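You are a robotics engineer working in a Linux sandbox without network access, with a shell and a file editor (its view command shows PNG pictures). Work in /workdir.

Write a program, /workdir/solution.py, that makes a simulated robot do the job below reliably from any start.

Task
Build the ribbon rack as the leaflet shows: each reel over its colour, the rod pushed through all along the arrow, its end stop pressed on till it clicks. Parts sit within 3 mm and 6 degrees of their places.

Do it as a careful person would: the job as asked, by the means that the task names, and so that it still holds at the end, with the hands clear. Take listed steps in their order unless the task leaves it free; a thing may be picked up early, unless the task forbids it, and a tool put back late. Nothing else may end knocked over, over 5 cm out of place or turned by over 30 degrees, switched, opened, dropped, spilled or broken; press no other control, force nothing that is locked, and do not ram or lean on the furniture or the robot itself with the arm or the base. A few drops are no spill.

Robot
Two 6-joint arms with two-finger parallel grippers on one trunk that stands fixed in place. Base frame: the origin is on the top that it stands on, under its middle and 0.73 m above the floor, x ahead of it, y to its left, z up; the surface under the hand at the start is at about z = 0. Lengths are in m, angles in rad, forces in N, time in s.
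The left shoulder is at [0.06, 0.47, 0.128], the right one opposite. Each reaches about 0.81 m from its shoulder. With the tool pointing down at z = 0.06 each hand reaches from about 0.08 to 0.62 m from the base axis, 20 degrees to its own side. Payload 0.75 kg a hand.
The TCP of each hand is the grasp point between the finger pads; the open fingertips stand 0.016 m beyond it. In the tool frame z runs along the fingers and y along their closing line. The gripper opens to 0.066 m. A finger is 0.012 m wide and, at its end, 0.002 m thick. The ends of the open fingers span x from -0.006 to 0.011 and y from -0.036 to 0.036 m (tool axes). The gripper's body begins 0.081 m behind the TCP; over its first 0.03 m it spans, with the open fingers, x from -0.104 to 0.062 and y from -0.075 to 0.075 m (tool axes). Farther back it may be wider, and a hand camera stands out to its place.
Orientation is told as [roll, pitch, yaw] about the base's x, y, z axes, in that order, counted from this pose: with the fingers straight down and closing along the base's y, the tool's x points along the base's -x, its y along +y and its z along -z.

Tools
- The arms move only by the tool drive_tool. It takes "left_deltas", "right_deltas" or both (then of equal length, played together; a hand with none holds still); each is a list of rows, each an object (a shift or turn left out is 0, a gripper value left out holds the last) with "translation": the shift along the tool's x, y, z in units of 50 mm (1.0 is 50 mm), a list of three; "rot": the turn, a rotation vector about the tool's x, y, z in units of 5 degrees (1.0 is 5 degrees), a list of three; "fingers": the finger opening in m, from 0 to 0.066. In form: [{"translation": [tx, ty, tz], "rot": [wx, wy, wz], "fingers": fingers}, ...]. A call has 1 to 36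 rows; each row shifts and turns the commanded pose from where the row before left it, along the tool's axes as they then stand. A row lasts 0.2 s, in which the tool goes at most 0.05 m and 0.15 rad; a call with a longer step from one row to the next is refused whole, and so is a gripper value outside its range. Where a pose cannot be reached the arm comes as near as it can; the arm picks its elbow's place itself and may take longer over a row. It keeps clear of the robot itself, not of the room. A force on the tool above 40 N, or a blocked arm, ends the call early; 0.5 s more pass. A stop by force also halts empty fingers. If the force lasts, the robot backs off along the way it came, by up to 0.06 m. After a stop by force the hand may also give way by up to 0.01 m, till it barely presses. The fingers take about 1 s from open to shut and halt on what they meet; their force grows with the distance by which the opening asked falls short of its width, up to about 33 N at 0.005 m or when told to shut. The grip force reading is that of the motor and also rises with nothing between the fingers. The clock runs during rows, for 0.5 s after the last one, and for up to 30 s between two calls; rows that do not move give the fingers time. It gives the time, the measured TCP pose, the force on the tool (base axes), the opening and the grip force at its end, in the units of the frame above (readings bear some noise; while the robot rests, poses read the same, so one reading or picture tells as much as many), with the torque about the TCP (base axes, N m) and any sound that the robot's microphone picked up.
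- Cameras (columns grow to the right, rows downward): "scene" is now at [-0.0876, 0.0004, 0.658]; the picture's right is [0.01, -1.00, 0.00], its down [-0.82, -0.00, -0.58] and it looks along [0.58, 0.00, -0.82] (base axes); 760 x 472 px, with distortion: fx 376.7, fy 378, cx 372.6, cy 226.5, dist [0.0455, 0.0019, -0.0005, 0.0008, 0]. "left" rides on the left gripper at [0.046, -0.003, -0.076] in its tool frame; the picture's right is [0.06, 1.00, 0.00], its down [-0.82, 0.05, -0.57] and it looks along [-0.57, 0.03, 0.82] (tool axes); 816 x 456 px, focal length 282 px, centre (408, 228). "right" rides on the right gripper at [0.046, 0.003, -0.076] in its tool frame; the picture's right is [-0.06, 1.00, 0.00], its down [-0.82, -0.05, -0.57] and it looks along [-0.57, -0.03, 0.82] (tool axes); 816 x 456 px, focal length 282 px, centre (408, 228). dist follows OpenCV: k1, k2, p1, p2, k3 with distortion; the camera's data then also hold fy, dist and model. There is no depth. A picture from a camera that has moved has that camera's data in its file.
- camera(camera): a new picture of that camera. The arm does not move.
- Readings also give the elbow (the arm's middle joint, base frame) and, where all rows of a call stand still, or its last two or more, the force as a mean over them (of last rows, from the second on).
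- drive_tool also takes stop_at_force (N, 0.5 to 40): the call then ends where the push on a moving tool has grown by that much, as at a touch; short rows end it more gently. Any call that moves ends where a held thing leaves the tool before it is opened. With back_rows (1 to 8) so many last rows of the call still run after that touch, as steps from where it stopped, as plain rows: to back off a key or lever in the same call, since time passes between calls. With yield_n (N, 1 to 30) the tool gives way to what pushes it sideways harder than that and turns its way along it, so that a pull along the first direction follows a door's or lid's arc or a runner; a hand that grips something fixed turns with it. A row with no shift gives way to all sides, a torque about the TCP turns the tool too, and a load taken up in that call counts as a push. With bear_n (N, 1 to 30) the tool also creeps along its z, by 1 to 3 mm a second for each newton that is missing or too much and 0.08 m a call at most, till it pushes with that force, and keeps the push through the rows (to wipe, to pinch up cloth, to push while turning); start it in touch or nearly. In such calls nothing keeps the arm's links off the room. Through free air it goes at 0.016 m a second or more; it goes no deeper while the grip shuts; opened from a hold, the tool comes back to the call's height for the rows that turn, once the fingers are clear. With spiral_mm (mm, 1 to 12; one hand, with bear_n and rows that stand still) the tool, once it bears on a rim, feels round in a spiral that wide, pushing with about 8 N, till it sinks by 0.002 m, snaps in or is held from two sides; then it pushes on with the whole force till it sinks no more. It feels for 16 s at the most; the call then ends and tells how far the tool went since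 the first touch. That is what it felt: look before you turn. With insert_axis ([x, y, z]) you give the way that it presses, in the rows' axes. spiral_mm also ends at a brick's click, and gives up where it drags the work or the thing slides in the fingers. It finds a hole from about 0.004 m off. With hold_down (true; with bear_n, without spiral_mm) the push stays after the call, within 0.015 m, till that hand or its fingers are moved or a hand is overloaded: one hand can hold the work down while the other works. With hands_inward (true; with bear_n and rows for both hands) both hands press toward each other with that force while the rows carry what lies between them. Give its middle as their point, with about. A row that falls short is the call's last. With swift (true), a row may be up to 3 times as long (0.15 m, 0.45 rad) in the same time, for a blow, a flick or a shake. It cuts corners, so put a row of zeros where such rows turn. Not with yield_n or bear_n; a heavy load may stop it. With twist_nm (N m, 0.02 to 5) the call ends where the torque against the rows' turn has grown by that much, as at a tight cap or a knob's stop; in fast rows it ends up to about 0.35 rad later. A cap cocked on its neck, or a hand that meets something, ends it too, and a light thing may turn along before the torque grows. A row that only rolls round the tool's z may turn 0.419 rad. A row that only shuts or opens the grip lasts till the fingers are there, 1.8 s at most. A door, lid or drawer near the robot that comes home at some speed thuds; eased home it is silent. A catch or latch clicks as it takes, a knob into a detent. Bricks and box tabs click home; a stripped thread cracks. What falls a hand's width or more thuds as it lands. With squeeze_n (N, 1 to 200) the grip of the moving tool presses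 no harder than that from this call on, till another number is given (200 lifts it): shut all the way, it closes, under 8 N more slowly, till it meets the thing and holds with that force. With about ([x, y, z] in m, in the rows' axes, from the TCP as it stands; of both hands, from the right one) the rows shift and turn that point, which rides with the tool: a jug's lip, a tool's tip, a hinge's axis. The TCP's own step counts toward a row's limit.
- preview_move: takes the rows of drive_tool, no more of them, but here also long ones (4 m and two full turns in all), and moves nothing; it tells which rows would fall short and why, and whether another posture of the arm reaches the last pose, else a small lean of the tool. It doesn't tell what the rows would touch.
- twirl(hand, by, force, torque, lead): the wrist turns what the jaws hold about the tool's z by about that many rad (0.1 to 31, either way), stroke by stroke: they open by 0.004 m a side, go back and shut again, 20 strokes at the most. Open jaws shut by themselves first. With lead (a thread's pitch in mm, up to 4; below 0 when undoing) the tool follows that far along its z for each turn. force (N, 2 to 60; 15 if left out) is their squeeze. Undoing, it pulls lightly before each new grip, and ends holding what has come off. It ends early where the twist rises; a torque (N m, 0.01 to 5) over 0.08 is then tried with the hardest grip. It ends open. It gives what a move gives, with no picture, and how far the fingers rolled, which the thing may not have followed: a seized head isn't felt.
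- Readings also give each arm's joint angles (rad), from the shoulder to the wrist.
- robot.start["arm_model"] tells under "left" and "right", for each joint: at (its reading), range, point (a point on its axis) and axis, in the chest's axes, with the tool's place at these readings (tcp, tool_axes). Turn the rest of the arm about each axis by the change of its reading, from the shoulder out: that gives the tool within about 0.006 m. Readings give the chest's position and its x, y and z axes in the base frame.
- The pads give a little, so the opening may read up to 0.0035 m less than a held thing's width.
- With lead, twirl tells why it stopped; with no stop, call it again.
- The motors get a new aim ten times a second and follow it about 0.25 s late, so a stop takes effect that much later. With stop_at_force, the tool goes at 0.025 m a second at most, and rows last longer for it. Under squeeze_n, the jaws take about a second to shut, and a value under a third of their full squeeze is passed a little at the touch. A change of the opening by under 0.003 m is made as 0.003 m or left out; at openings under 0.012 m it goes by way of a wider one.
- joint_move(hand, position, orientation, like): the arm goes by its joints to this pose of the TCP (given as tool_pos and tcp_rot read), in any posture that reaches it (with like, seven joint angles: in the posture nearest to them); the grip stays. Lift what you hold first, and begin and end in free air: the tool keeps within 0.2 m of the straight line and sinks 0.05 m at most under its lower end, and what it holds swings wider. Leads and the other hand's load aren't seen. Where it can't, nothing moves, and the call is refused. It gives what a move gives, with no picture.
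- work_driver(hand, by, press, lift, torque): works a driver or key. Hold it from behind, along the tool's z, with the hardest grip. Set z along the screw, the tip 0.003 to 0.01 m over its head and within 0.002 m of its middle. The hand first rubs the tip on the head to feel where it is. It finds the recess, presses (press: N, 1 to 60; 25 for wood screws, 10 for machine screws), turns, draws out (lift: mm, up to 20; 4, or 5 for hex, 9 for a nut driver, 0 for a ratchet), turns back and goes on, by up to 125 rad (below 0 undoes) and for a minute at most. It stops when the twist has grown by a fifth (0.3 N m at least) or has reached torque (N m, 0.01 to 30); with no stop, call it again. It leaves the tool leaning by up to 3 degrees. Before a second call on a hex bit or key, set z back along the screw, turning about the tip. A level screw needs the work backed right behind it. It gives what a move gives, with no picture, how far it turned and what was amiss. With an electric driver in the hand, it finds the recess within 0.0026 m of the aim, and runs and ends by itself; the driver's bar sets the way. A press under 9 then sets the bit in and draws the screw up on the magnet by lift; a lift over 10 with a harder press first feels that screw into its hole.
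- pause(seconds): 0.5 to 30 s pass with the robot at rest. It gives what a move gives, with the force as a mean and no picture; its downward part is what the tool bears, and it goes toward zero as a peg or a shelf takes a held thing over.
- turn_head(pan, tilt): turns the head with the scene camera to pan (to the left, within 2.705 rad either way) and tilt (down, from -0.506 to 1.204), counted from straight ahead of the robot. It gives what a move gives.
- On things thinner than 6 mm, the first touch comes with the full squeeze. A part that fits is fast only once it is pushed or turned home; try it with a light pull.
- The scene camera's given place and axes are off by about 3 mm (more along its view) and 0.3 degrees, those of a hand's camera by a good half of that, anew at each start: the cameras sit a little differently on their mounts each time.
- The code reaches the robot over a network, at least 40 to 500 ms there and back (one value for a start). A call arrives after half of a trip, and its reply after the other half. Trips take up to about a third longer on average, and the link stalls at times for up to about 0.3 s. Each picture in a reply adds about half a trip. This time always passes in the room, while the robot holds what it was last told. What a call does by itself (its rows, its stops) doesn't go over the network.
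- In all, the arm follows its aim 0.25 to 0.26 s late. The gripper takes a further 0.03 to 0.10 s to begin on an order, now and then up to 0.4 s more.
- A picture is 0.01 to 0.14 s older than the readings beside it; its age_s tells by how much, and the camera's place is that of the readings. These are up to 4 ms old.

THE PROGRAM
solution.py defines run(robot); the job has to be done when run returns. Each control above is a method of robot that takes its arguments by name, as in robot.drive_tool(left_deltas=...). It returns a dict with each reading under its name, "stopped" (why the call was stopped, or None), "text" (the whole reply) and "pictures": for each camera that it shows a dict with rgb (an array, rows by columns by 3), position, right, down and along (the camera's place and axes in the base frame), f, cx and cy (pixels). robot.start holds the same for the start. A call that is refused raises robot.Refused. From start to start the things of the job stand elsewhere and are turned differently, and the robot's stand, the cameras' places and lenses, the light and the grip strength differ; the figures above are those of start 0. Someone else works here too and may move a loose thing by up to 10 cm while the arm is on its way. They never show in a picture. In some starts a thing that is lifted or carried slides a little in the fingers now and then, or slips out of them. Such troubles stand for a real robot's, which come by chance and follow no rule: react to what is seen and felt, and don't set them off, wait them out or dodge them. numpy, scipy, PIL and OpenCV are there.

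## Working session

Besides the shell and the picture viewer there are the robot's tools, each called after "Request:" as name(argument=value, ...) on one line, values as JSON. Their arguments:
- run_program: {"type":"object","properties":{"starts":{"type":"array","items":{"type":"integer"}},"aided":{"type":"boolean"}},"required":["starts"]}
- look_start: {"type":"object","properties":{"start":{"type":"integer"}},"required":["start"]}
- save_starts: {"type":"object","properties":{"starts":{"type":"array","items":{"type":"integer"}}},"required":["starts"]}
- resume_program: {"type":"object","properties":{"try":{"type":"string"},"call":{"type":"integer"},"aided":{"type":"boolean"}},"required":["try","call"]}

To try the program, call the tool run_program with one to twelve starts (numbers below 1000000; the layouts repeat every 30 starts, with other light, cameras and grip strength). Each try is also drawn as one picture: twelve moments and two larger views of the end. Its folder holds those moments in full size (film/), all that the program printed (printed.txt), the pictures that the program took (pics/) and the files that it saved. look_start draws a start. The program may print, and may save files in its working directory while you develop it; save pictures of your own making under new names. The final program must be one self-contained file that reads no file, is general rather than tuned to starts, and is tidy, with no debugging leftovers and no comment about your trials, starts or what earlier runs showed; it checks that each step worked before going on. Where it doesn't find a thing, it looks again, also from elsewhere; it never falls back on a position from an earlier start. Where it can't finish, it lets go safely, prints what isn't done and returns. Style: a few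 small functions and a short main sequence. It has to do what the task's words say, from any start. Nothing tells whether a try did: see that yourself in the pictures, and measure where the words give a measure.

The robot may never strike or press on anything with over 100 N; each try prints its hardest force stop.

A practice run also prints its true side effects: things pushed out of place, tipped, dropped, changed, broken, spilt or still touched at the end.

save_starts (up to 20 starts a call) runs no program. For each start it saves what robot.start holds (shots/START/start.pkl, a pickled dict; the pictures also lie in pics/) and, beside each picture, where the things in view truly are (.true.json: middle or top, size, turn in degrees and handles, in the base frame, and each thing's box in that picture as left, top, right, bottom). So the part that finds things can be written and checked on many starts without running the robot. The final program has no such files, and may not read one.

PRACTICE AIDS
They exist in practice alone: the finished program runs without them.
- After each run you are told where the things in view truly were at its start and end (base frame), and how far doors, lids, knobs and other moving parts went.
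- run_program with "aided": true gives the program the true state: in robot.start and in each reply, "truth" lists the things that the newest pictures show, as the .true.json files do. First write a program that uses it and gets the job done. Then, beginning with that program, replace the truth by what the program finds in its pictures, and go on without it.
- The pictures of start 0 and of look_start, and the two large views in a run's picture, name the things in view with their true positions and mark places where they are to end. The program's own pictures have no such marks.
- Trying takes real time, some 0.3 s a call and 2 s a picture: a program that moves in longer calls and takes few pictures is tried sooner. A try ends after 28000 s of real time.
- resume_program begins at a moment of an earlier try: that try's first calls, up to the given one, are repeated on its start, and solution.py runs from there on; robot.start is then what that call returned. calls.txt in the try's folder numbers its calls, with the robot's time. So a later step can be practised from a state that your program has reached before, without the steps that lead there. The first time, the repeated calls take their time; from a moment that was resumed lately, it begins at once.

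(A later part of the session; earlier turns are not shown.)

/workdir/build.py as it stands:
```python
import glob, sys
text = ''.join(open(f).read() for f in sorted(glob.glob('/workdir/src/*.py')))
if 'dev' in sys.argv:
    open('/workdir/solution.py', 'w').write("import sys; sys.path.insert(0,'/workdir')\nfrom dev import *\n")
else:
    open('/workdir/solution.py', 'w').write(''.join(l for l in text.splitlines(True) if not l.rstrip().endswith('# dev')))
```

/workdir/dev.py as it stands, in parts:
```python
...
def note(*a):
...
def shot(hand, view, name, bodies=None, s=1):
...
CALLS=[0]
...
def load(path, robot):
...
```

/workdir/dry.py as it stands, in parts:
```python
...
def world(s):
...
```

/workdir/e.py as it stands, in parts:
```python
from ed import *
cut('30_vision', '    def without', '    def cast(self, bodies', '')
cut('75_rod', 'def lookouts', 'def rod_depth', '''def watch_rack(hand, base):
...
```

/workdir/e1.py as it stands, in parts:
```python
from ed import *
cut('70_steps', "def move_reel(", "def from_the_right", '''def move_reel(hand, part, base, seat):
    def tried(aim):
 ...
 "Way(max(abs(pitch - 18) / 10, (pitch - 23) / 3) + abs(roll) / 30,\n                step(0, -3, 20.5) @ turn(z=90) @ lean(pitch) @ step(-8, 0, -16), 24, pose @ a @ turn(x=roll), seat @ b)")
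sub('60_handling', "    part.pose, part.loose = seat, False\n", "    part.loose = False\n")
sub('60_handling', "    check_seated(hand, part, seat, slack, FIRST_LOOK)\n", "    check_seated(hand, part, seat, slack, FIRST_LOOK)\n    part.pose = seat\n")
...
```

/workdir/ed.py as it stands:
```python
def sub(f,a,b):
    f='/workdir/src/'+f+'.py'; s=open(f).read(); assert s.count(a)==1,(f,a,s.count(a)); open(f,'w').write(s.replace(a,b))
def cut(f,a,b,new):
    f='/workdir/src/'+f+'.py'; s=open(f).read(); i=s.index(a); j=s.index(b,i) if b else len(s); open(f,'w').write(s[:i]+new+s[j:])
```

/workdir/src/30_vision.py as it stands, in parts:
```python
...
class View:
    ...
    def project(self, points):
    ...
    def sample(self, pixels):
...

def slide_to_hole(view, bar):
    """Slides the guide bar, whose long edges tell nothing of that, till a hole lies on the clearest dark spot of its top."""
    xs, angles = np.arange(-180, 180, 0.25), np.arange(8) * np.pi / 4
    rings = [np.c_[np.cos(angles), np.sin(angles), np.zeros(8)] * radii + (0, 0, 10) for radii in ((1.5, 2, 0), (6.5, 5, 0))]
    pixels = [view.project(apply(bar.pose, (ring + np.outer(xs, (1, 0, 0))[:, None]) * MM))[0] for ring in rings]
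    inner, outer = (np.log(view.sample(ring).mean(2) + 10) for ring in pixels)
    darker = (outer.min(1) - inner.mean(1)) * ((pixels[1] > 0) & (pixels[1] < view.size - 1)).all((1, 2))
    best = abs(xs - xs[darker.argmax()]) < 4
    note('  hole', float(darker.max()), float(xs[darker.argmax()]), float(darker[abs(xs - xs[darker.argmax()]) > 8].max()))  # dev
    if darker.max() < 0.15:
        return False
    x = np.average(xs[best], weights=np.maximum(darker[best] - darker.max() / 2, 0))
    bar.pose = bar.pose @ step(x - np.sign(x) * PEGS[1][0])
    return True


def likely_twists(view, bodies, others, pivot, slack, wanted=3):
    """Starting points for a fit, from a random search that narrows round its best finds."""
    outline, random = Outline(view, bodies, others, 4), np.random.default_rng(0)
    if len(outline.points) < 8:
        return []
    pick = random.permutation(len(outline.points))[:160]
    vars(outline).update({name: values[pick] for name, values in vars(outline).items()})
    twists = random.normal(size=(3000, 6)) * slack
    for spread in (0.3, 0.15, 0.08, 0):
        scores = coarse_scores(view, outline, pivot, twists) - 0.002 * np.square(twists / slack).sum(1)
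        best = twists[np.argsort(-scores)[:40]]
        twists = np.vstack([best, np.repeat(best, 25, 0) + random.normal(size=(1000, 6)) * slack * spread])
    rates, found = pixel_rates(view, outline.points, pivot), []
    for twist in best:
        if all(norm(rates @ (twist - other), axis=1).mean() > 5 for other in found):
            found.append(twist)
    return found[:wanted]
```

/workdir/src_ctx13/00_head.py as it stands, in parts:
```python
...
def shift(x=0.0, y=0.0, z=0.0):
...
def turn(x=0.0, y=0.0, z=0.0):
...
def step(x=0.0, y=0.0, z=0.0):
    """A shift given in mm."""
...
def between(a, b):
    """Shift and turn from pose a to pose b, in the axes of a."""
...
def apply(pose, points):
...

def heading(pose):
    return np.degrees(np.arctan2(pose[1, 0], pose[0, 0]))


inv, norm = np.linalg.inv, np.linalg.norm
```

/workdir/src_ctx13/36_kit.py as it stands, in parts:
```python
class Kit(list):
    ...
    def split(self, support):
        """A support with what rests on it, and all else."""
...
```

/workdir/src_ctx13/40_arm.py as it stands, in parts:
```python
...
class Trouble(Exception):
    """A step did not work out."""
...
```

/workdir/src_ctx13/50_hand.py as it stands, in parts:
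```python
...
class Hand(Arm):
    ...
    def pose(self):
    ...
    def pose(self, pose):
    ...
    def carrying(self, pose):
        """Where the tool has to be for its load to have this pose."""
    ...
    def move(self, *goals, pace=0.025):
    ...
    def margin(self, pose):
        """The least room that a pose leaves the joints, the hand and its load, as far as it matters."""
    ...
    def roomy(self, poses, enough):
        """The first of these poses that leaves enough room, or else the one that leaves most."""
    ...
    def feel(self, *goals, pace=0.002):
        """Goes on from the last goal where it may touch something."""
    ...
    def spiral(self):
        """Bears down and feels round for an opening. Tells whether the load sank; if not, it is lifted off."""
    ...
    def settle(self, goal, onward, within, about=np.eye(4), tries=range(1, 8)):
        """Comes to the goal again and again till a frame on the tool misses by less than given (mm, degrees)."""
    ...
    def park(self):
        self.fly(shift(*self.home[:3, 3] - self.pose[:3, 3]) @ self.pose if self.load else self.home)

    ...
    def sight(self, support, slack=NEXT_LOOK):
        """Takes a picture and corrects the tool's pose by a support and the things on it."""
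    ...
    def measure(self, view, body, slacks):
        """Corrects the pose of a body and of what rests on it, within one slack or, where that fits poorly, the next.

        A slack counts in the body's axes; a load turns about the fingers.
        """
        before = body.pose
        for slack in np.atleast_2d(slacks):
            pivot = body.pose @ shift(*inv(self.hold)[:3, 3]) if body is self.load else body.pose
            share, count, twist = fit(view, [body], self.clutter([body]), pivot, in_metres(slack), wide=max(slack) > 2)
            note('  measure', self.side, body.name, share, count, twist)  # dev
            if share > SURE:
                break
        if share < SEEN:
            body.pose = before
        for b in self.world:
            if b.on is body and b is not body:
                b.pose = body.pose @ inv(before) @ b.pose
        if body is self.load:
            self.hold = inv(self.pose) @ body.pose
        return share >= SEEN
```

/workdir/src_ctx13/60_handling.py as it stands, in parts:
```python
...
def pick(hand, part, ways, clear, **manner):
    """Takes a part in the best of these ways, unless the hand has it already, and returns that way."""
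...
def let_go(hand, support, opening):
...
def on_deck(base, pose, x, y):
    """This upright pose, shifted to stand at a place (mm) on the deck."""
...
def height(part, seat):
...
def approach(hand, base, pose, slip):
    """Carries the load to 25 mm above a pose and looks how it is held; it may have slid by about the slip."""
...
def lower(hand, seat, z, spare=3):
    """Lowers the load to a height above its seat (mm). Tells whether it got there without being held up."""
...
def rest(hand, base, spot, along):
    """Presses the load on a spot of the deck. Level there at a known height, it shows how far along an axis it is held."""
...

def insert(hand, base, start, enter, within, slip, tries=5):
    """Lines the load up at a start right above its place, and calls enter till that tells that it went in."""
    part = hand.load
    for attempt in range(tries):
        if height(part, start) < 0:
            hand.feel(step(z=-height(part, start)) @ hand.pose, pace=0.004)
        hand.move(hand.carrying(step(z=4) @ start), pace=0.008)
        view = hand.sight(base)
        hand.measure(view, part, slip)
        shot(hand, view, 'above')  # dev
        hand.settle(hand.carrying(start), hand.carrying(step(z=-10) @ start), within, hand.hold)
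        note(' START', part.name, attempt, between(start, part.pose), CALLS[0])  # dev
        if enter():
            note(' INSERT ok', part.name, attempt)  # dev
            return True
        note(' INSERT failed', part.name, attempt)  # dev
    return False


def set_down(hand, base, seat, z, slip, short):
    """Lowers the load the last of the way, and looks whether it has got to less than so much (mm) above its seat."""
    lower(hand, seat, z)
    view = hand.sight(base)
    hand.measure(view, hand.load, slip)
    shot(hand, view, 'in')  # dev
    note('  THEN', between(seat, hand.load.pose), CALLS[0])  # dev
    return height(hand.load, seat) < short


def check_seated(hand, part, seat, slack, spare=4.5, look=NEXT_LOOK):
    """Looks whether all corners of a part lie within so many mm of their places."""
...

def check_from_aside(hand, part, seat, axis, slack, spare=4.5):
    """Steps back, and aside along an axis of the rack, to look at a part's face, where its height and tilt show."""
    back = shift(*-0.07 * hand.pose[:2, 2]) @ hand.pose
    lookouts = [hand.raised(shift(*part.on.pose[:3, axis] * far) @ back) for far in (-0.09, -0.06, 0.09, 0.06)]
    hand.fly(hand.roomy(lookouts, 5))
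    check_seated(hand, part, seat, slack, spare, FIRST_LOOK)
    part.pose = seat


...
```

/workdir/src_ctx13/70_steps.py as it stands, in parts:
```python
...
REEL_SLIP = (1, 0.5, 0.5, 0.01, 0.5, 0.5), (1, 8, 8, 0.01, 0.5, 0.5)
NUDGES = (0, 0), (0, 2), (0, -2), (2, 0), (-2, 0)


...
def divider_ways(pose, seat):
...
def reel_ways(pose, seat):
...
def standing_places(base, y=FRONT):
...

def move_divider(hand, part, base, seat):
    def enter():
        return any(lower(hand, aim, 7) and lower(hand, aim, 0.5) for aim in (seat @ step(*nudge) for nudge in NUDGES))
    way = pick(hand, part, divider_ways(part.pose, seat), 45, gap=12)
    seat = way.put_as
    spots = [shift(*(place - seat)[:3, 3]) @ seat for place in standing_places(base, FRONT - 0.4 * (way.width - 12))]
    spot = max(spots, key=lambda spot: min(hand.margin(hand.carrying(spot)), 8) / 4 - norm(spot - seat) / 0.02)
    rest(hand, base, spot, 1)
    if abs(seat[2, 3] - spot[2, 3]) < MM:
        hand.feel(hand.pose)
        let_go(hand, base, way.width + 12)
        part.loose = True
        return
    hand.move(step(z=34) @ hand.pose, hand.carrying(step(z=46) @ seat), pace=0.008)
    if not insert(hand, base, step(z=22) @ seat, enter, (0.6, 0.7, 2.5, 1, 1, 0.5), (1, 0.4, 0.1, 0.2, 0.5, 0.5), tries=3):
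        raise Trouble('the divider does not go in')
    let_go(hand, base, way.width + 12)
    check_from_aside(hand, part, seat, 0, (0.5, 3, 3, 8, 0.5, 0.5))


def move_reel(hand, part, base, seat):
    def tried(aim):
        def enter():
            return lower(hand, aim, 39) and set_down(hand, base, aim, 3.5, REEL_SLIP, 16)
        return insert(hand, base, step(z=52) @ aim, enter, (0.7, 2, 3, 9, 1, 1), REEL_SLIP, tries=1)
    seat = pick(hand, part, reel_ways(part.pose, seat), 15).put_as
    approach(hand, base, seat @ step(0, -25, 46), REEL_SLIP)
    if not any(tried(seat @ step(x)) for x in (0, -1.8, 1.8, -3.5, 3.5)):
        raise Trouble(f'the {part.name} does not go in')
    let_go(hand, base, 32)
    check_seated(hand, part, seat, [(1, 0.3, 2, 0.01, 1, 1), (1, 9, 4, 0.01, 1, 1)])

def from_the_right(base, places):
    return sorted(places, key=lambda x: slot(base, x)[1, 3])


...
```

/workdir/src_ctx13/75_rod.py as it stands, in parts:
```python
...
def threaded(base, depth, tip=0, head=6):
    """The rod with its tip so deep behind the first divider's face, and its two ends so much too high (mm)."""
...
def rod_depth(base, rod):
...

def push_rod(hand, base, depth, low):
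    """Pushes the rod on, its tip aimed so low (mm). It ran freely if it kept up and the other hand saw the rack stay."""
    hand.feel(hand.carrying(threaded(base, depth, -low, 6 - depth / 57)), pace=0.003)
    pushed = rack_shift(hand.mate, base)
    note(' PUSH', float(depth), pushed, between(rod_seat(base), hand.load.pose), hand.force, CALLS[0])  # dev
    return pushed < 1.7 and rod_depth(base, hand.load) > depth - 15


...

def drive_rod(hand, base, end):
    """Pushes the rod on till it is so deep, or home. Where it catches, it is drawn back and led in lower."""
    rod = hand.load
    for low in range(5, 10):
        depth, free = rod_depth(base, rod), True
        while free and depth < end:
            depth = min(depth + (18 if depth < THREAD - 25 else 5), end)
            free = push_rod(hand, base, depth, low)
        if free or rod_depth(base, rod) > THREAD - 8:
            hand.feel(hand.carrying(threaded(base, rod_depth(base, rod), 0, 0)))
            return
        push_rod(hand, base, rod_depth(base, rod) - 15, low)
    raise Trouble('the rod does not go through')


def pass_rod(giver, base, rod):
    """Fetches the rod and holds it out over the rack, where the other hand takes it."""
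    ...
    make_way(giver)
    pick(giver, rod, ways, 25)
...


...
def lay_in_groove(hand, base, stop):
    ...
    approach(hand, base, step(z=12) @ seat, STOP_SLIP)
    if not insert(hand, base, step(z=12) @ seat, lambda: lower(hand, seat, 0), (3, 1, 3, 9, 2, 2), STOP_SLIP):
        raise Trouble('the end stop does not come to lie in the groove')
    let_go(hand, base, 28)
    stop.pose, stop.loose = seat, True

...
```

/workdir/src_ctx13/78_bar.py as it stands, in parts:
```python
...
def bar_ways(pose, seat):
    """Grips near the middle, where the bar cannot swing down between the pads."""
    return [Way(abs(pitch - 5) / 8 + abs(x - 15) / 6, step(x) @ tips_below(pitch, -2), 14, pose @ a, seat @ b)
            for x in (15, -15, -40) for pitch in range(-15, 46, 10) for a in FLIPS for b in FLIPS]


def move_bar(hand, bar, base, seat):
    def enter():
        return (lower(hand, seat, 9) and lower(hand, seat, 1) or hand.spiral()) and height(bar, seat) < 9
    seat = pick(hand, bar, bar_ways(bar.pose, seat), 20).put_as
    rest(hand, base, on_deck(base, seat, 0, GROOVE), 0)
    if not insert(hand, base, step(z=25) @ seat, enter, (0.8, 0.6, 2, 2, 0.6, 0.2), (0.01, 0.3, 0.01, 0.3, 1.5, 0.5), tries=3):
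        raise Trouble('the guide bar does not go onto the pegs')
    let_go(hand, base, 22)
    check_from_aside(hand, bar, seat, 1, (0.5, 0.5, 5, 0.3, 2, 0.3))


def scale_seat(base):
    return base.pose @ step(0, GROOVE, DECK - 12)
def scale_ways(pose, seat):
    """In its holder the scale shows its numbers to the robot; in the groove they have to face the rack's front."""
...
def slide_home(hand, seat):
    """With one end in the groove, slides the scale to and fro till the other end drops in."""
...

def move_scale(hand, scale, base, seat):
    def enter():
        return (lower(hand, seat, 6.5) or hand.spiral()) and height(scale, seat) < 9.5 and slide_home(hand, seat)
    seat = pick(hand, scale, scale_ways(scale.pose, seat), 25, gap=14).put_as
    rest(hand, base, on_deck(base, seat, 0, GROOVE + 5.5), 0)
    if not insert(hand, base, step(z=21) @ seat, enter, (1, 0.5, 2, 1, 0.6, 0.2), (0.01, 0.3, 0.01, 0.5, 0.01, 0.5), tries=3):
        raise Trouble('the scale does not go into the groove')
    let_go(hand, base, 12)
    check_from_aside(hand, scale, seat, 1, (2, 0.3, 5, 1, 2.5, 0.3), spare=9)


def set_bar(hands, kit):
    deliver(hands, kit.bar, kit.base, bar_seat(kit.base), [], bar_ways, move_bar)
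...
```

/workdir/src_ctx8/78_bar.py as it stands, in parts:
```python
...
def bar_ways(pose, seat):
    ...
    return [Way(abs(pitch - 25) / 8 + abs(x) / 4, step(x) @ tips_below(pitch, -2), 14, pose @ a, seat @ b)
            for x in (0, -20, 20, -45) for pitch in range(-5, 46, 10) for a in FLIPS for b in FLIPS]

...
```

```bash
cd /workdir && python3 - <<'E'
from ed import *
cut('30_vision','def slide_to_hole(','def likely_twists(','')
open('src/30_vision.py','a').write('''

def slide_to_hole(view, bar):
    """Slides the guide bar, whose long edges tell nothing of that, till a hole lies on the dark spot that its top shows."""
    xs, angles = np.arange(-180, 180, 0.25), np.arange(8) * np.pi / 4
    rings = [np.c_[np.cos(angles), np.sin(angles), np.zeros(8)] * radii + (0, 0, 10) for radii in ((1.5, 2, 0), (6.5, 5, 0))]
    pixels = [view.project(apply(bar.pose, (ring + np.outer(xs, (1, 0, 0))[:, None]) * MM))[0] for ring in rings]
    inner, outer = (np.log(view.sample(ring).mean(2) + 10) for ring in pixels)
    darker = (outer.min(1) - inner.mean(1)) * ((pixels[1] > 0) & (pixels[1] < view.size - 1)).all((1, 2))
    note('  hole', float(darker.max()), float(xs[darker.argmax()]))  # dev
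    if darker.max() > 0.3:
        x = np.average(xs, weights=np.maximum(darker - darker.max() / 2, 0) * (abs(xs - xs[darker.argmax()]) < 4))
        bar.pose = bar.pose @ step(x - np.sign(x) * PEGS[1][0])
''')
sub('50_hand','''            body.pose = before
        for b in self.world:''','''            body.pose = before
        elif body.shape is BAR and slack[0] > 0.5:
            slide_to_hole(view, body)
        for b in self.world:''')
sub('50_hand','''        self.fly(shift(*self.home[:3, 3] - self.pose[:3, 3]) @ self.pose if self.load else self.home)''',
'''        turned = [shift(*self.home[:3, 3]) @ turn(z=yaw) @ shift(*-self.pose[:3, 3]) @ self.pose for yaw in (0, -45, 45, -90, 90)]
        self.fly(self.roomy(turned, 8) if self.load else self.home)''')
cut('60_handling','def insert(','def set_down(','''def insert(hand, base, seat, above, enter, within, slip, asides):
    """Lines the load up so far (mm) above its seat and has enter lead it in, aiming aside by each of some shifts in turn."""
    part = hand.load
    for aside in asides:
        aim = seat @ step(*aside)
        start = step(z=above) @ aim
        if height(part, start) < 0:
            hand.feel(step(z=-height(part, start)) @ hand.pose, pace=0.004)
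        hand.move(hand.carrying(step(z=4) @ start), pace=0.008)
        view = hand.sight(base)
        hand.measure(view, part, slip)
        shot(hand, view, 'above')  # dev
        hand.settle(hand.carrying(start), hand.carrying(step(z=-10) @ start), within, hand.hold)
        note(' START', part.name, asides.index(aside), between(start, part.pose), CALLS[0])  # dev
        if enter(aim):
            note(' INSERT ok', part.name, aside)  # dev
            return
        note(' INSERT failed', part.name, aside)  # dev
    raise Trouble(f'the {part.name} does not go into its place')


''')
sub('60_handling','''def check_from_aside(hand, part, seat, axis, slack, spare=4.5):
    """Steps back, and aside along an axis of the rack, to look at a part's face, where its height and tilt show."""''',
'''def check_from_aside(hand, part, seat, slack, spare=4.5):
    """Steps back and aside to look at a part's face, where its height and tilt show."""''')
sub('60_handling','shift(*part.on.pose[:3, axis] * far) @ back','back @ shift(y=far)')
cut('70_steps','def move_divider(','def from_the_right(','''def move_divider(hand, part, base, seat):
    def enter(aim):
        return any(lower(hand, pose, 7) and lower(hand, pose, 0.5) for pose in (aim @ step(*nudge) for nudge in cross(2, 2)))
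    way = pick(hand, part, divider_ways(part.pose, seat), 45, gap=12)
    seat = way.put_as
    spots = [shift(*(place - seat)[:3, 3]) @ seat for place in standing_places(base, FRONT - 0.4 * (way.width - 12))]
    spot = max(spots, key=lambda spot: min(hand.margin(hand.carrying(spot)), 8) / 4 - norm(spot - seat) / 0.02)
    rest(hand, base, spot, 1)
    if abs(seat[2, 3] - spot[2, 3]) < MM:
        hand.feel(hand.pose)
        let_go(hand, base, way.width + 12)
        part.loose = True
        return
    hand.move(step(z=34) @ hand.pose, hand.carrying(step(z=46) @ seat), pace=0.008)
    insert(hand, base, seat, 22, enter, (0.6, 0.7, 2.5, 1, 1, 0.5), (1, 0.4, 0.1, 0.2, 0.5, 0.5), cross(1, 1.2))
    let_go(hand, base, way.width + 12)
    check_from_aside(hand, part, seat, (0.5, 3, 3, 8, 0.5, 0.5))


def move_reel(hand, part, base, seat):
    def enter(aim):
        return lower(hand, aim, 39) and set_down(hand, base, aim, 3.5, REEL_SLIP, 16)
    seat = pick(hand, part, reel_ways(part.pose, seat), 15).put_as
    approach(hand, base, seat @ step(0, -25, 46), REEL_SLIP)
    insert(hand, base, seat, 52, enter, (0.7, 2, 3, 9, 1, 1), REEL_SLIP, [(x, 0) for x in (0, -1.8, 1.8, -3.5, 3.5)])
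    let_go(hand, base, 32)
    check_seated(hand, part, seat, [(1, 0.3, 2, 0.01, 1, 1), (1, 9, 4, 0.01, 1, 1)])


''')
sub('70_steps','NUDGES = (0, 0), (0, 2), (0, -2), (2, 0), (-2, 0)\n','')
sub('60_handling','def insert(','''def cross(x, y):
    """No shift, then one to each side along x and along y."""
    return (0, 0), (-x, 0), (x, 0), (0, -y), (0, y)


def insert(''')
sub('75_rod','''    if not insert(hand, base, step(z=12) @ seat, lambda: lower(hand, seat, 0), (3, 1, 3, 9, 2, 2), STOP_SLIP):
        raise Trouble('the end stop does not come to lie in the groove')
''','''    insert(hand, base, seat, 12, lambda aim: lower(hand, aim, 0), (3, 1, 3, 9, 2, 2), STOP_SLIP, cross(2, 1))
''')
sub('75_rod','''def push_rod(hand, base, depth, low):
    """Pushes the rod on, its tip aimed so low (mm). It ran freely if it kept up and the other hand saw the rack stay."""
    hand.feel(hand.carrying(threaded(base, depth, -low, 6 - depth / 57)), pace=0.003)''','''def push_rod(hand, base, depth, low, high=6):
    """Pushes the rod on, tip low and head high (mm). It ran freely if it kept up and the other hand saw the rack stay."""
    hand.feel(hand.carrying(threaded(base, depth, -low, high * (1 - depth / 300))), pace=0.003)''')
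cut('75_rod','def drive_rod(','def pass_rod(','''def drive_rod(hand, base, end):
    """Pushes the rod on till it is so deep, or home. Where it catches, it is drawn back and led in at another slant."""
    rod = hand.load
    for high, stride in ((9, 18), (13, 9), (17, 9), (4, 9)):
        depth, free = rod_depth(base, rod), True
        while free and depth < end:
            depth = min(depth + (stride if depth < THREAD - 25 else 5), end)
            free = push_rod(hand, base, depth, 5, high)
        if free or rod_depth(base, rod) > THREAD - 8:
            hand.feel(hand.carrying(threaded(base, rod_depth(base, rod), 0, 0)))
            return
        push_rod(hand, base, rod_depth(base, rod) - 15, 5, high)
    raise Trouble('the rod does not go through')


''')
cut('78_bar','def move_bar(','def scale_seat(','''def move_bar(hand, bar, base, seat):
    def enter(aim):
        return (lower(hand, aim, 9) and lower(hand, aim, 1) or hand.spiral()) and height(bar, aim) < 9
    seat = pick(hand, bar, bar_ways(bar.pose, seat), 20).put_as
    rest(hand, base, on_deck(base, seat, 0, GROOVE), 0)
    insert(hand, base, seat, 25, enter, (0.8, 0.6, 2, 2, 0.6, 0.2), (0.01, 0.3, 0.01, 0.3, 1.5, 0.5), cross(1.2, 0)[:3])
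    let_go(hand, base, 22)
    check_from_aside(hand, bar, seat, (0.5, 0.5, 5, 0.3, 2, 0.3))


''')
sub('78_bar','for pitch in range(-15, 46, 10) for a in FLIPS for b in FLIPS]','for pitch in range(-5, 46, 10) for a in FLIPS for b in FLIPS]')
cut('78_bar','def move_scale(','def set_bar(','''def move_scale(hand, scale, base, seat):
    def enter(aim):
        return (lower(hand, aim, 6.5) or hand.spiral()) and height(scale, aim) < 9.5 and slide_home(hand, aim)
    seat = pick(hand, scale, scale_ways(scale.pose, seat), 25, gap=14).put_as
    rest(hand, base, on_deck(base, seat, 0, GROOVE + 5.5), 0)
    insert(hand, base, seat, 21, enter, (1, 0.5, 2, 1, 0.6, 0.2), (0.01, 0.3, 0.01, 0.5, 0.01, 0.5), [(0, 0), (0, -0.7), (0, 0.7)])
    let_go(hand, base, 12)
    check_from_aside(hand, scale, seat, (2, 0.3, 5, 1, 2.5, 0.3), spare=9)


''')
E
cat dry.py; grep -h "WAY" -A0 /dev/null; for r in runs/06[58]_*; do echo -n "$(basename $r) "; sed -n '/SAVED guide bar after/,/SAVED scale/p' $r/log.txt | grep WAY | head -1; echo; done | grep WAY | cut -c1-120
```

```text
from dev import *
import dev, os
from t12 import truth
OUT=[]
dev.note=lambda *a: OUT.append(a)
dev.keep=dev.shot=dev.save=lambda *a,**k: None
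dev.SAG=dev.SAG*0; dev.PLAY=dev.PLAY*0
Arm.play_out=dev._play
class Fake:
    class Refused(Exception): pass
    def __init__(s, start): s.start=start; s.r={k:v for k,v in start.items()}; s.r['stopped']=None; s.r['text']=''; s.hands={}; s.worst={}; s.rows=0; s.info={}
    def put(s, side, P):
        s.r[side+'_tool_pos']=P[:3,3].tolist(); s.r[side+'_tcp_rot']=Rotation.from_matrix(P[:3,:3]@DOWN[:3,:3].T).as_euler('xyz').tolist()
    def joint_move(s, hand, position, orientation, like=None): s.put(hand, shift(*position)@DOWN); return dict(s.r)
    def preview_move(s, **k): return {'text':''}
    def low(s,k,v,info=''):
        if v<s.worst.get(k,99): s.worst[k]=v; s.info[(id(s.worst),k)]=info
    def drive_tool(s, **k):
        s.r['heard']='click' if len(k)>1 else None
        for side in ('left','right'):
            h=s.hands[side]; P=tool_of(s.r,side)
            for row in k.get(side+'_deltas',[]):
                s.rows+=1
                if 'fingers' in row:
                    if row['fingers']>0: s.r[side+'_gripper_width']=row['fingers']
                    else: s.r[side+'_gripper_width']=(WIDTH[0]-1)*MM
                if 'rot' in row:
                    assert norm(row['translation'])<=1 and norm(row['rot'])*5<=8.59, row
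                    P=P@from_twist(np.r_[np.array(row['translation'])*.05, np.array(row['rot'])*5])
                    pts=apply(P,HAND_BULK); s.low('room',h.room(P),'%s q%s z%.0f'%(side[0],h.inverse(P).round().astype(int).tolist(),P[2,3]/MM)); s.low('self',h.clearance(apply(P,HAND_CORNERS))); s.low('elbow',95-h.sign*(h.elbow(P)-h.shoulder)[1]/MM,side[0])
                    if h.load: pts=np.vstack([pts,apply(P,np.linspace(0,apply(h.hold,h.load.shape.corners[::5]),8).reshape(-1,3))])
                    s.low('free',h.world.free_space(pts)/MM)
                    body=apply(P,HAND_BULK[HAND_BULK[:,2]<0])
                    d,n=min((b.distance(body),b.name) for b in h.world if b is not h.world.leaflet and b is not h.load and norm(b.pose[:3,3]-P[:3,3])<.25 or b is h.world.base); s.low('body',d/MM,'%s %s lean%.0f z%.0f'%(side[0],n,np.degrees(np.arccos(min(-P[2,2],1))),P[2,3]/MM))
                    m=apply(tool_of(s.r,h.mate.side),HAND_BULK); s.low('mate',norm(m[:,None]-apply(P,HAND_BULK),axis=2).min()/MM)
            s.put(side,P)
        return dict(s.r)
dev.touch_divider=lambda hand,base: hand.feel(hand.carrying(threaded(base,5,-14,-8)))
WIDTH=[0]
_grasp=dev.grasp
def grasp(hand,part,way,*a,**k): WIDTH[0]=way.width; _grasp(hand,part,way,*a,**k)
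dev.grasp=grasp
Hand.sight=lambda self,*a,**k: None
Hand.measure=lambda self,*a,**k: True
class V:
    def without(s,o): return s
Hand.picture=lambda self: V()
def world(s):
    st=pickle.load(open(f'shots/{s}/start.pkl','rb')); T=things({'truth':truth(s)})
    K=Kit(); W=true_world({'truth':truth(s)})
    for b,n in ((K.base,'base'),(K.bar,'bar'),(K.dividers[0].on,'divider tray'),(K.rod.on,'rod tray'),(K.scale.on,'scale tray'),(K.reels[0].on,'reel tray')):
        move_bodies(K.split(b)[0],np.eye(4),to_twist(W[n].pose))
    for r,n in zip(K.reels,RIBBONS): r.name,r.shape,r.pose=n,REELS[n],W[n].pose
    ok=K.locate(Overview(st['pictures']['scene']),K.leaflet)
    return st,K
if __name__=='__main__':
  for s in map(int,sys.argv[1:]):
    try: st,K=world(s)
    except KeyError as e: print(s,'no truth',e); continue
    R=Fake(st); hands=[Hand(R,side,K) for side in ('left','right')]; hands[0].mate,hands[1].mate=hands[::-1]; R.hands={h.side:h for h in hands}
    for h in hands: h.jump(h.home)
    groups={}; t0=time.time()
    S=steps(K)
    if os.environ.get('LAST'): S=S[-2:]
    if os.environ.get("ROD"): S=S[11:13]
    for name,task,*needs in S:
        R.worst=groups.setdefault('div' if 'divider' in name else 'reel' if 'reel' in name else name.split()[0][:5],{})
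        try: task(hands,K,*needs)
        except Trouble as e: print(s,name,'TROUBLE',e); break
    R.worst=groups.setdefault('end',{}); finish(R,hands)
    lim=dict(room=5,self=3,free=20,body=12,mate=40,elbow=20)
    print(s,'leaf %.2f %.2f %.0f wall %.2f %.2f'%(*K.leaflet.pose[:2,3],heading(K.leaflet.pose),*K.sides),'rows',R.rows,'|',' '.join(f'{g}:'+','.join(f'{k}={v:.0f}({R.info[(id(w),k)]})' for k,v in w.items() if v<lim[k]) for g,w in groups.items() if any(v<lim[k] for k,v in w.items())),'| fly',sum(a[0]=='  FLY' for a in OUT),'%.0fs'%(time.time()-t0),flush=True)
    if os.environ.get('V'):
        for a in OUT:
            if a[0] in ('  FLY',' WAY','PLAN'): print(*[round(x,1) if isinstance(x,float) else x for x in a])
    OUT.clear()
065_start48  WAY right 14.75 1.25 13.27 14 [12.0, 49.0, 64.0, -3.0, 72.0, -37.0] [52.0, 39.0, 75.0, 3.0, 62.0, 141.0]
065_start50  WAY right 13.02 1.25 11.46 14 [26.0, 49.0, 64.0, 1.0, 73.0, 6.0] [55.0, 53.0, 51.0, 3.0, 72.0, 144.0]
065_start51  WAY right 14.75 1.25 12.75 14 [92.0, 13.0, 121.0, 1.0, 51.0, 9.0] [56.0, 38.0, 77.0, 3.0, 61.0, 144.0]
065_start52  WAY right 5.58 10.42 12.52 14 [9.0, 36.0, 87.0, -3.0, 42.0, 8.0] [49.0, 35.0, 84.0, 13.0, 51.0, -50.0]
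065_start53  WAY right 14.75 1.25 13.24 14 [10.0, 19.0, 112.0, 7.0, 47.0, 99.0] [60.0, 47.0, 60.0, 2.0, 68.0, 154.0]
065_start55  WAY right 14.35 0.00 15.13 14 [-2.0, 31.0, 94.0, 3.0, 51.0, -29.0] [55.0, 51.0, 53.0, 2.0, 71.0, -21.0]
065_start56  WAY right 14.75 1.25 12.49 14 [8.0, 33.0, 91.0, 6.0, 55.0, 105.0] [51.0, 45.0, 65.0, 3.0, 66.0, 145.0]
065_start57  WAY right 14.75 1.25 12.96 14 [16.0, 32.0, 92.0, -6.0, 56.0, -80.0] [58.0, 47.0, 61.0, 3.0, 68.0, 141.0]
065_start58  WAY right 14.75 1.25 12.68 14 [10.0, 39.0, 81.0, -6.0, 59.0, -95.0] [54.0, 44.0, 67.0, 4.0, 66.0, 136.0]
068_start126  WAY right 14.75 1.25 13.60 14 [11.0, 48.0, 66.0, -1.0, 72.0, -9.0] [56.0, 37.0, 79.0, 3.0, 60.0, 151.0]
068_start129  WAY right 14.75 1.25 13.23 14 [10.0, 36.0, 86.0, -5.0, 60.0, -69.0] [53.0, 51.0, 54.0, 3.0, 70.0, 150.0]
068_start130  WAY right 13.50 2.50 15.34 14 [22.0, 40.0, 82.0, -28.0, 63.0, 110.0] [60.0, 43.0, 72.0, 5.0, 40.0, -10.0]
068_start131  WAY right 14.75 1.25 12.48 14 [6.0, 40.0, 79.0, -4.0, 57.0, -136.0] [51.0, 49.0, 58.0, 3.0, 69.0, 146.0]
068_start132  WAY right 14.75 1.25 12.59 14 [9.0, 20.0, 112.0, 7.0, 49.0, 86.0] [48.0, 51.0, 54.0, 4.0, 72.0, 127.0]
068_start133  WAY right 14.75 1.25 12.90 14 [7.0, 44.0, 73.0, 3.0, 68.0, 27.0] [56.0, 47.0, 61.0, 4.0, 68.0, 133.0]
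068_start141  WAY right 14.75 1.25 13.77 14 [93.0, 13.0, 121.0, 1.0, 51.0, 9.0] [56.0, 37.0, 78.0, 3.0, 61.0, 144.0]
068_start143  WAY right 14.75 1.25 13.42 14 [21.0, 24.0, 106.0, -6.0, 53.0, -62.0] [60.0, 52.0, 53.0, 3.0, 71.0, 150.0]
068_start144  WAY right 14.75 1.25 12.55 14 [18.0, 12.0, 123.0, -5.0, 42.0, -134.0] [67.0, 48.0, 59.0, -2.0, 78.0, -19.0
068_start149  WAY right 14.75 1.25 12.78 14 [8.0, 24.0, 105.0, 6.0, 51.0, 89.0] [54.0, 37.0, 78.0, 4.0, 61.0, 140.0]
```

```bash
cd /workdir && python3 res.py 068_start134:divider_2:1:16 068_start141:guide_bar:14:16 068_start132:guide_bar:14:16 068_start130:divider_6:5:6 068_start129:threading_the_rod:11:13 068_start143:threading_the_rod:11:13; grep -h "SAVED guide bar after\|SAVED threading the rod after" runs/068_start{141,132,129,143}/log.txt
```

```text
068_start134 divider_2 call 72
068_start141 guide_bar call 780
068_start132 guide_bar call 777
068_start130 divider_6 call 195
068_start129 threading_the_rod call 514
068_start143 threading_the_rod call 438
SAVED threading the rod after call 585 time 1077.00
SAVED guide bar after call 780 time 1374.10
SAVED threading the rod after call 591 time 1068.90
SAVED guide bar after call 777 time 1367.70
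SAVED threading the rod after call 514 time 863.40
SAVED guide bar after call 790 time 1269.90
SAVED threading the rod after call 438 time 911.00
SAVED guide bar after call 651 time 1275.50
```

Request:
resume_program(try="068_start141", call=780, aided=true)

```text
start 141: the program crashed; ended at 1783 s after 168 calls; force stops 0; side effects: rr green is still touched; picture: runs/071_start141/film.png
truly, at the start (base frame, m): rack base middle [0.342, -0.054, 0.021], turned -90.0 degrees; divider middle [0.218, 0.364, 0.037], turned -70.0 degrees; divider middle [0.234, 0.323, 0.037], turned -70.0 degrees; divider middle [0.249, 0.282, 0.037], turned -70.0 degrees; divider middle [0.264, 0.24, 0.037], turned -70.0 degrees; divider middle [0.28, 0.199, 0.037], turned -70.0 degrees; divider middle [0.295, 0.158, 0.037], turned -70.0 degrees; red ribbon reel middle [0.467, 0.238, 0.034], turned -14.0 degrees; yellow ribbon reel middle [0.507, 0.398, 0.034], turned -14.0 degrees; green ribbon reel middle [0.453, 0.185, 0.034], turned -14.0 degrees; blue ribbon reel middle [0.48, 0.291, 0.034], turned -14.0 degrees; purple ribbon reel middle [0.493, 0.345, 0.034], turned -14.0 degrees; reel rod middle [0.238, -0.393, 0.025], turned 17.0 degrees; guide bar middle [0.042, -0.217, 0.005], turned -97.0 degrees; brass inch scale middle [0.227, -0.09, 0.019], turned -98.0 degrees; black end stop middle [0.287, -0.377, 0.016], turned -163.0 degrees
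truly, at the end (base frame, m): rack base middle [0.344, -0.051, 0.021], turned -89.0 degrees; divider middle [0.36, 0.049, 0.041], turned 92.0 degrees; divider middle [0.361, 0.009, 0.041], turned 91.0 degrees; divider middle [0.362, -0.031, 0.041], turned -89.0 degrees; divider middle [0.362, -0.071, 0.041], turned -89.0 degrees; divider middle [0.362, -0.111, 0.041], turned -89.0 degrees; divider middle [0.363, -0.151, 0.041], turned -89.0 degrees; red ribbon reel middle [0.36, 0.027, 0.053], turned -179.0 degrees; yellow ribbon reel middle [0.361, -0.012, 0.053], turned -179.0 degrees; green ribbon reel middle [0.363, -0.049, 0.053], turned -178.0 degrees; blue ribbon reel middle [0.362, -0.089, 0.053], turned -179.0 degrees; purple ribbon reel middle [0.363, -0.131, 0.053], turned -179.0 degrees; reel rod middle [0.362, -0.054, 0.056], turned 1.0 degrees; guide bar middle [0.299, -0.097, 0.027], turned 89.0 degrees; brass inch scale middle [0.227, -0.09, 0.019], turned -98.0 degrees; black end stop middle [0.36, 0.067, 0.056], turned -179.0 degrees
guide bar: the guide bar does not sit right
guide bar: the guide bar does not sit right
guide bar: the base is not where it was
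guide bar: the guide bar is not where it was
guide bar: the guide bar is not where it was
Traceback (most recent call last):
  File "solution.py", line 7, in run
    for name,*r in steps(kit)[i:j]: persist(robot,hands,kit,name,*r)
                                    ~~~~~~~^^^^^^^^^^^^^^^^^^^^^^^^^
  File "/workdir/src/90_main.py", line 71, in persist
    raise Trouble(f'gave up after {TRIES} attempts')
dev.Trouble: gave up after 5 attempts
```

Request:
resume_program(try="068_start129", call=514, aided=true)

```text
start 129: the program ran to its end; ended at 1043 s after 132 calls; force stops 0; side effects: none; picture: runs/072_start129/film.png
truly, at the start (base frame, m): rack base middle [0.389, -0.055, 0.021], turned -102.0 degrees; divider middle [0.277, 0.397, 0.037], turned -91.0 degrees; divider middle [0.276, 0.353, 0.037], turned -91.0 degrees; divider middle [0.275, 0.309, 0.037], turned -91.0 degrees; divider middle [0.275, 0.265, 0.037], turned -91.0 degrees; divider middle [0.274, 0.221, 0.037], turned -91.0 degrees; divider middle [0.273, 0.177, 0.037], turned -91.0 degrees; red ribbon reel middle [0.431, 0.228, 0.034], turned -8.0 degrees; yellow ribbon reel middle [0.455, 0.392, 0.034], turned -8.0 degrees; green ribbon reel middle [0.424, 0.174, 0.034], turned -8.0 degrees; blue ribbon reel middle [0.439, 0.283, 0.034], turned -8.0 degrees; purple ribbon reel middle [0.447, 0.337, 0.034], turned -8.0 degrees; reel rod middle [0.207, -0.382, 0.025], turned 0.0 degrees; guide bar middle [0.483, -0.43, 0.005], turned -98.0 degrees; brass inch scale middle [0.24, -0.108, 0.019], turned -75.0 degrees; black end stop middle [0.258, -0.381, 0.016], turned -180.0 degrees
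truly, at the end (base frame, m): rack base middle [0.394, -0.047, 0.021], turned -101.0 degrees; divider middle [0.43, 0.048, 0.041], turned -101.0 degrees; divider middle [0.423, 0.008, 0.041], turned -101.0 degrees; divider middle [0.416, -0.031, 0.041], turned -101.0 degrees; divider middle [0.409, -0.07, 0.041], turned -101.0 degrees; divider middle [0.401, -0.109, 0.041], turned 79.0 degrees; divider middle [0.394, -0.148, 0.041], turned 79.0 degrees; red ribbon reel middle [0.426, 0.028, 0.053], turned 155.0 degrees; yellow ribbon reel middle [0.419, -0.011, 0.053], turned 169.0 degrees; green ribbon reel middle [0.412, -0.05, 0.053], turned 169.0 degrees; blue ribbon reel middle [0.404, -0.089, 0.053], turned 169.0 degrees; purple ribbon reel middle [0.397, -0.128, 0.053], turned 169.0 degrees; reel rod middle [0.412, -0.052, 0.056], turned 170.0 degrees; guide bar middle [0.483, -0.43, 0.005], turned -98.0 degrees; brass inch scale middle [0.24, -0.108, 0.019], turned -75.0 degrees; black end stop middle [0.259, -0.381, 0.016], turned -180.0 degrees
```

Request:
resume_program(try="068_start134", call=72, aided=true)

```text
start 134: the program ran to its end; ended at 2013 s after 851 calls; force stops 0; side effects: none; picture: runs/073_start134/film.png
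truly, at the start (base frame, m): rack base middle [0.277, -0.065, 0.021], turned 105.0 degrees; divider middle [0.092, 0.309, 0.037], turned -93.0 degrees; divider middle [0.089, 0.265, 0.037], turned -93.0 degrees; divider middle [0.087, 0.221, 0.037], turned -93.0 degrees; divider middle [0.085, 0.177, 0.037], turned -93.0 degrees; divider middle [0.082, 0.133, 0.037], turned -93.0 degrees; divider middle [0.08, 0.089, 0.037], turned -93.0 degrees; red ribbon reel middle [0.324, 0.235, 0.034], turned -9.0 degrees; yellow ribbon reel middle [0.349, 0.398, 0.034], turned -9.0 degrees; green ribbon reel middle [0.316, 0.181, 0.034], turned -9.0 degrees; blue ribbon reel middle [0.332, 0.29, 0.034], turned -9.0 degrees; purple ribbon reel middle [0.341, 0.344, 0.034], turned -9.0 degrees; reel rod middle [0.187, -0.406, 0.025], turned 8.0 degrees; guide bar middle [0.371, -0.366, 0.005], turned -80.0 degrees; brass inch scale middle [0.106, -0.058, 0.019], turned -108.0 degrees; black end stop middle [0.238, -0.397, 0.016], turned -172.0 degrees
truly, at the end (base frame, m): rack base middle [0.279, -0.072, 0.021], turned 105.0 degrees; divider middle [0.235, 0.02, 0.041], turned -75.0 degrees; divider middle [0.246, -0.019, 0.041], turned 105.0 degrees; divider middle [0.256, -0.058, 0.041], turned -75.0 degrees; divider middle [0.266, -0.096, 0.041], turned 105.0 degrees; divider middle [0.277, -0.135, 0.041], turned -75.0 degrees; divider middle [0.287, -0.174, 0.041], turned -75.0 degrees; red ribbon reel middle [0.281, -0.153, 0.053], turned -165.0 degrees; yellow ribbon reel middle [0.27, -0.117, 0.053], turned 15.0 degrees; green ribbon reel middle [0.26, -0.077, 0.053], turned 15.0 degrees; blue ribbon reel middle [0.25, -0.037, 0.053], turned 15.0 degrees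; purple ribbon reel middle [0.24, 0.0, 0.053], turned 15.0 degrees; reel rod middle [0.26, -0.075, 0.056], turned 15.0 degrees; guide bar middle [0.306, -0.066, 0.031], turned 105.0 degrees; brass inch scale middle [0.325, -0.061, 0.025], turned 105.0 degrees; black end stop middle [0.291, -0.192, 0.056], turned 15.0 degrees
```

```bash
cd /workdir && grep -v -E "  back|  forth" runs/071_start141/log.txt | head -48 | cut -c1-150; python3 tq.py 071_start141 guide | head -20 | cut -c1-150; grep -E "TROUBLE|INSERT failed|hole" runs/073_start134/log.txt runs/072_start129/log.txt; grep PUSH runs/072_start129/log.txt | awk '{printf "%s:%s ", $2, $3}'
```

```text
SAVED guide bar after call 780 time 1374.10
PLAN guide bar [('right', 16, 0)]
 WAY right 14.75 1.25 13.77 14 [93.0, 13.0, 121.0, 1.0, 51.0, 9.0] [56.0, 37.0, 78.0, 3.0, 61.0, 144.0]
  sight right guide bar 0.58 236 [0.0 -12.5 -3.2 1.4 -0.8 0.8]
  sight right guide bar 0.59 252 [0.1 0.0 -1.1 0.0 -0.2 -0.1]
  measure right guide bar 0.59 252 [-0.0 -0.0 0.0 -0.0 -0.3 0.0]
  [d000_pick call 790]
   settle 0 [-0.2 -0.1 0.1 0.0 0.2 -0.3]
  at part [0.0 -0.3 -0.8 -0.0 0.0 -0.2]
  hold 12.90 [0.3 0.0 1.6 0.0 -0.2 0.0]
  FLY right 6.15 5.53 -7.96 11.84
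  sight right base 0.47 357 [-4.5 -6.0 1.4 2.1 -1.0 0.6]
  measure right guide bar 0.61 237 [0.0 -0.2 -0.0 -0.0 0.1 0.1]
  DOWN -7 [-0.3 2.5 0.9 0.5 0.3 -0.0] [ 1.2  1.3 18.1] 801
  sight right base 0.55 322 [0.2 -0.4 -0.5 -0.1 -0.0 -0.2]
  measure right guide bar 0.62 238 [0.0 -0.1 -0.0 -0.0 -0.0 0.2]
  [d001_resting call 802]
  THEN resting [0.2 2.1 -0.0 0.3 -0.0 -0.1] 802
  sight right base 0.61 382 [0.1 0.4 0.4 -0.0 -0.1 0.3]
  measure right guide bar 0.59 237 [-0.0 0.1 -0.0 0.0 0.1 -0.1]
  [d002_above call 805]
   settle 0 [0.9 -0.6 -3.6 -0.3 -0.3 -0.3]
   settle 1 [0.5 0.9 0.1 0.0 0.1 0.2]
   settle 2 [1.4 -1.4 -1.8 -0.2 -0.4 0.1]
   settle 3 [-0.2 0.4 0.5 0.2 0.1 0.1]
 START guide bar 0 [-0.2 0.4 0.5 0.2 0.1 0.1] 813
  DOWN 9 [-0.2 0.7 11.4 0.2 0.0 0.0] [1.  1.2 5.6] 814
  DOWN 1 [-1.4 -0.9 5.2 0.1 -0.0 0.5] [ 0.1  1.2 10.5] 815
  SPIRAL [ 0.8 -0.3 -0.8] None
 INSERT failed guide bar (0, 0)
  sight right base 0.56 383 [0.2 0.3 -0.2 0.1 0.1 0.2]
  measure right guide bar 0.55 247 [0.0 -0.0 0.0 -0.0 -3.8 0.8]
  [d003_above call 820]
   settle 0 [0.0 -0.8 1.7 0.4 0.3 -0.1]
   settle 1 [0.0 -0.8 -0.3 0.0 -0.1 -0.1]
   settle 2 [0.2 -0.7 -1.5 -0.3 -0.2 0.1]
 START guide bar 1 [0.2 -0.7 -1.5 -0.3 -0.2 0.1] 826
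  DOWN 9 [-0.7 0.2 9.1 -0.3 0.0 -0.0] [-0.6  0.6  4.2] 827
  DOWN 1 [-2.1 -2.4 3.5 -0.2 0.1 0.5] [-1.6 -1.1  8.3] 828
 INSERT ok guide bar (-1.2, 0)
  sight right base 0.66 411 [-3.5 2.5 -1.1 -0.4 1.1 -0.9]
  measure right guide bar 0.70 114 [-0.0 -0.1 -0.6 -0.0 -4.9 0.2]
 SEATED guide bar True [-0.0 -0.1 -0.6 -0.0 -4.9 0.2] 11.35 833
  [d004_seated call 833]
TROUBLE guide bar the guide bar does not sit right
SAVED guide bar trouble1 after call 833 time 1489.70
   find base 1173 0.76 0.76 0.76 0.71
   find scale holder 232 0.87 0.88 0.89 0.82
SAVED guide bar after call 780 time 1374.10
 WAY right 14.75 1.25 13.77 14 [93.0, 13.0, 121.0, 1.0, 51.0, 9.0] [56.0, 37.0, 78.0, 3.0, 61.0, 144.0] 
  DOWN -7 [-0.3 2.5 0.9 0.5 0.3 -0.0] [ 1.2  1.3 18.1] 801    T(54 -47 27) yaw 0 tilt 0
  THEN resting [0.2 2.1 -0.0 0.3 -0.0 -0.1] 802    T(54 -47 27) yaw 0 tilt 0
 START guide bar 0 [-0.2 0.4 0.5 0.2 0.1 0.1] 813    T(55 -28 56) yaw 0 tilt 0
  DOWN 9 [-0.2 0.7 11.4 0.2 0.0 0.0] [1.  1.2 5.6] 814    T(55 -28 44) yaw -1 tilt 3
  DOWN 1 [-1.4 -0.9 5.2 0.1 -0.0 0.5] [ 0.1  1.2 10.5] 815    T(53 -29 40) yaw 0 tilt 6
  SPIRAL [ 0.8 -0.3 -0.8] None 
 START guide bar 1 [0.2 -0.7 -1.5 -0.3 -0.2 0.1] 826    T(53 -29 59) yaw -1 tilt 3
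  DOWN 9 [-0.7 0.2 9.1 -0.3 0.0 -0.0] [-0.6  0.6  4.2] 827    T(52 -28 44) yaw -1 tilt 3
  DOWN 1 [-2.1 -2.4 3.5 -0.2 0.1 0.5] [-1.6 -1.1  8.3] 828    T(50 -30 40) yaw -1 tilt 6
 SEATED guide bar True [-0.0 -0.1 -0.6 -0.0 -4.9 0.2] 11.35 833    T(49 -31 40) yaw 0 tilt 6
TROUBLE guide bar the guide bar does not sit right 
SAVED guide bar trouble1 after call 833 time 1489.70
 WAY right 14.75 1.25 13.86 14 [57.0, 40.0, 73.0, 0.0, 67.0, 147.0] [56.0, 37.0, 78.0, 3.0, 61.0, 144.0] 
  DOWN -7 [-0.5 0.9 0.1 -0.1 0.2 -0.1] [-0.4  1.1 16.3] 866    T(50 -48 34) yaw -1 tilt 1
  THEN resting [-0.2 0.9 0.0 -0.0 0.0 -0.5] 867    T(50 -48 34) yaw -1 tilt 1
 START guide bar 0 [0.0 -0.3 0.3 -0.1 -0.1 0.1] 880    T(51 -28 61) yaw 0 tilt 2
  DOWN 9 [0.0 -0.4 9.7 -0.3 -0.1 0.1] [-0.8  0.4  5.7] 881    T(51 -28 47) yaw 0 tilt 1
  DOWN 1 [-1.1 -2.6 4.4 -0.3 0.0 0.1] [-4.1 -0.1 10.2] 882    T(49 -30 44) yaw 0 tilt 3
runs/073_start134/log.txt: INSERT failed divider (0, 0)
runs/073_start134/log.txt: INSERT failed divider (0, 0)
runs/073_start134/log.txt: INSERT failed guide bar (0, 0)
4.00:0.06 10.00:0.01 16.00:-0.00 34.26:-0.01 52.26:-0.04 70.26:-0.07 88.26:-0.08 106.26:4.11 75.10:0.13 84.45:0.04 93.45:0.01 102.45:-0.03 111.45:-0.03 120.45:0.03 129.45:-0.12 135.00:0.09 149.28:-0.48 167.28:-0.02 185.28:0.03 203.28:0.48 221.28:-0.03 226.28:-0.13 231.28:0.11 236.28:0.02 241.28:-0.14 246.28:1.16 251.00:2.84 
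```

```bash
cd /workdir && cat > t55.py <<'E'
from dev import *
import dev
dev.note=lambda *a: print(*a) if 'hole' in a[0] else None
for f in ('runs/068_start141/square801.view','runs/068_start132/square798.view'):
    f=sorted(glob.glob(f.rsplit('/',1)[0]+'/square*.view'),key=lambda s:int(s.split('square')[1][:-5]))[-1]
    hand, view = pickle.load(open(f,'rb')); view.rgb=np.float32(view.rgb); bar=hand.load; bar.shape=BAR
    print(f, hand.measure(view, bar, 0.01+0.4*np.array([1,1,0,1,0,1])+2.6*np.eye(6)[0]), (inv(hand.world.base.pose)@bar.pose)[:3,3]*1000)
E
(timeout 100 python3 dry.py 3 | cut -c1-300) & (timeout 100 python3 dry.py 21 | cut -c1-300) & timeout 60 python3 t55.py; wait
python3 build.py && python3 - <<'E'
import ast,builtins,re
s=open('/workdir/solution.py').read(); t=ast.parse(s)
loads={n.id for n in ast.walk(t) if isinstance(n,ast.Name) and isinstance(n.ctx,ast.Load)}|{n.attr for n in ast.walk(t) if isinstance(n,ast.Attribute)}
defs={n.id for n in ast.walk(t) if isinstance(n,ast.Name) and isinstance(n.ctx,ast.Store)}|{n.name for n in ast.walk(t) if isinstance(n,(ast.FunctionDef,ast.ClassDef,ast.ExceptHandler)) and n.name}|{n.arg for n in ast.walk(t) if isinstance(n,ast.arg)}|{(a.asname or a.name) for n in ast.walk(t) if isinstance(n,(ast.Import,ast.ImportFrom)) for a in n.names}
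names={n.id for n in ast.walk(t) if isinstance(n,ast.Name) and isinstance(n.ctx,ast.Load)}
print('undefined',names-defs-set(dir(builtins))); print('unused',defs-loads)
print(len(s.splitlines()),'lines', re.findall(r'open\(|pickle|truth|# dev|note\(|shot\(|imwrite',s))
exec(compile(s,'s','exec'),{})
E
```

```text
  hole 0.8420701026916504 166.5
runs/068_start141/square802.view True [ 51.674 -46.09   22.   ]
  hole 1.4402077198028564 106.0
runs/068_start132/square799.view True [ 10.585 -48.882  22.   ]
3 leaf 0.53 -0.05 -90 wall -0.66 0.55 rows 3020 | end:free=11() | fly 1 17s
21 leaf 0.47 -0.19 -79 wall -0.57 0.55 rows 3931 |  | fly 0 19s
undefined set()
unused {'_', 'heading'}
1660 lines []
```

```bash
cd /workdir && python3 - <<'E'
from ed import *
h='''def heading(pose):
    return np.degrees(np.arctan2(pose[1, 0], pose[0, 0]))


'''
sub('00_head',h,''); open('dev.py','a').write('\n'+h)
E
python3 build.py && python3 -c "exec(compile(open('solution.py').read(),'s','exec'),{})" && cp solution.py final_a.py && rm -rf src_ctx14 && cp -r src src_ctx14 && grep -c heading solution.py
```

```text
0
```

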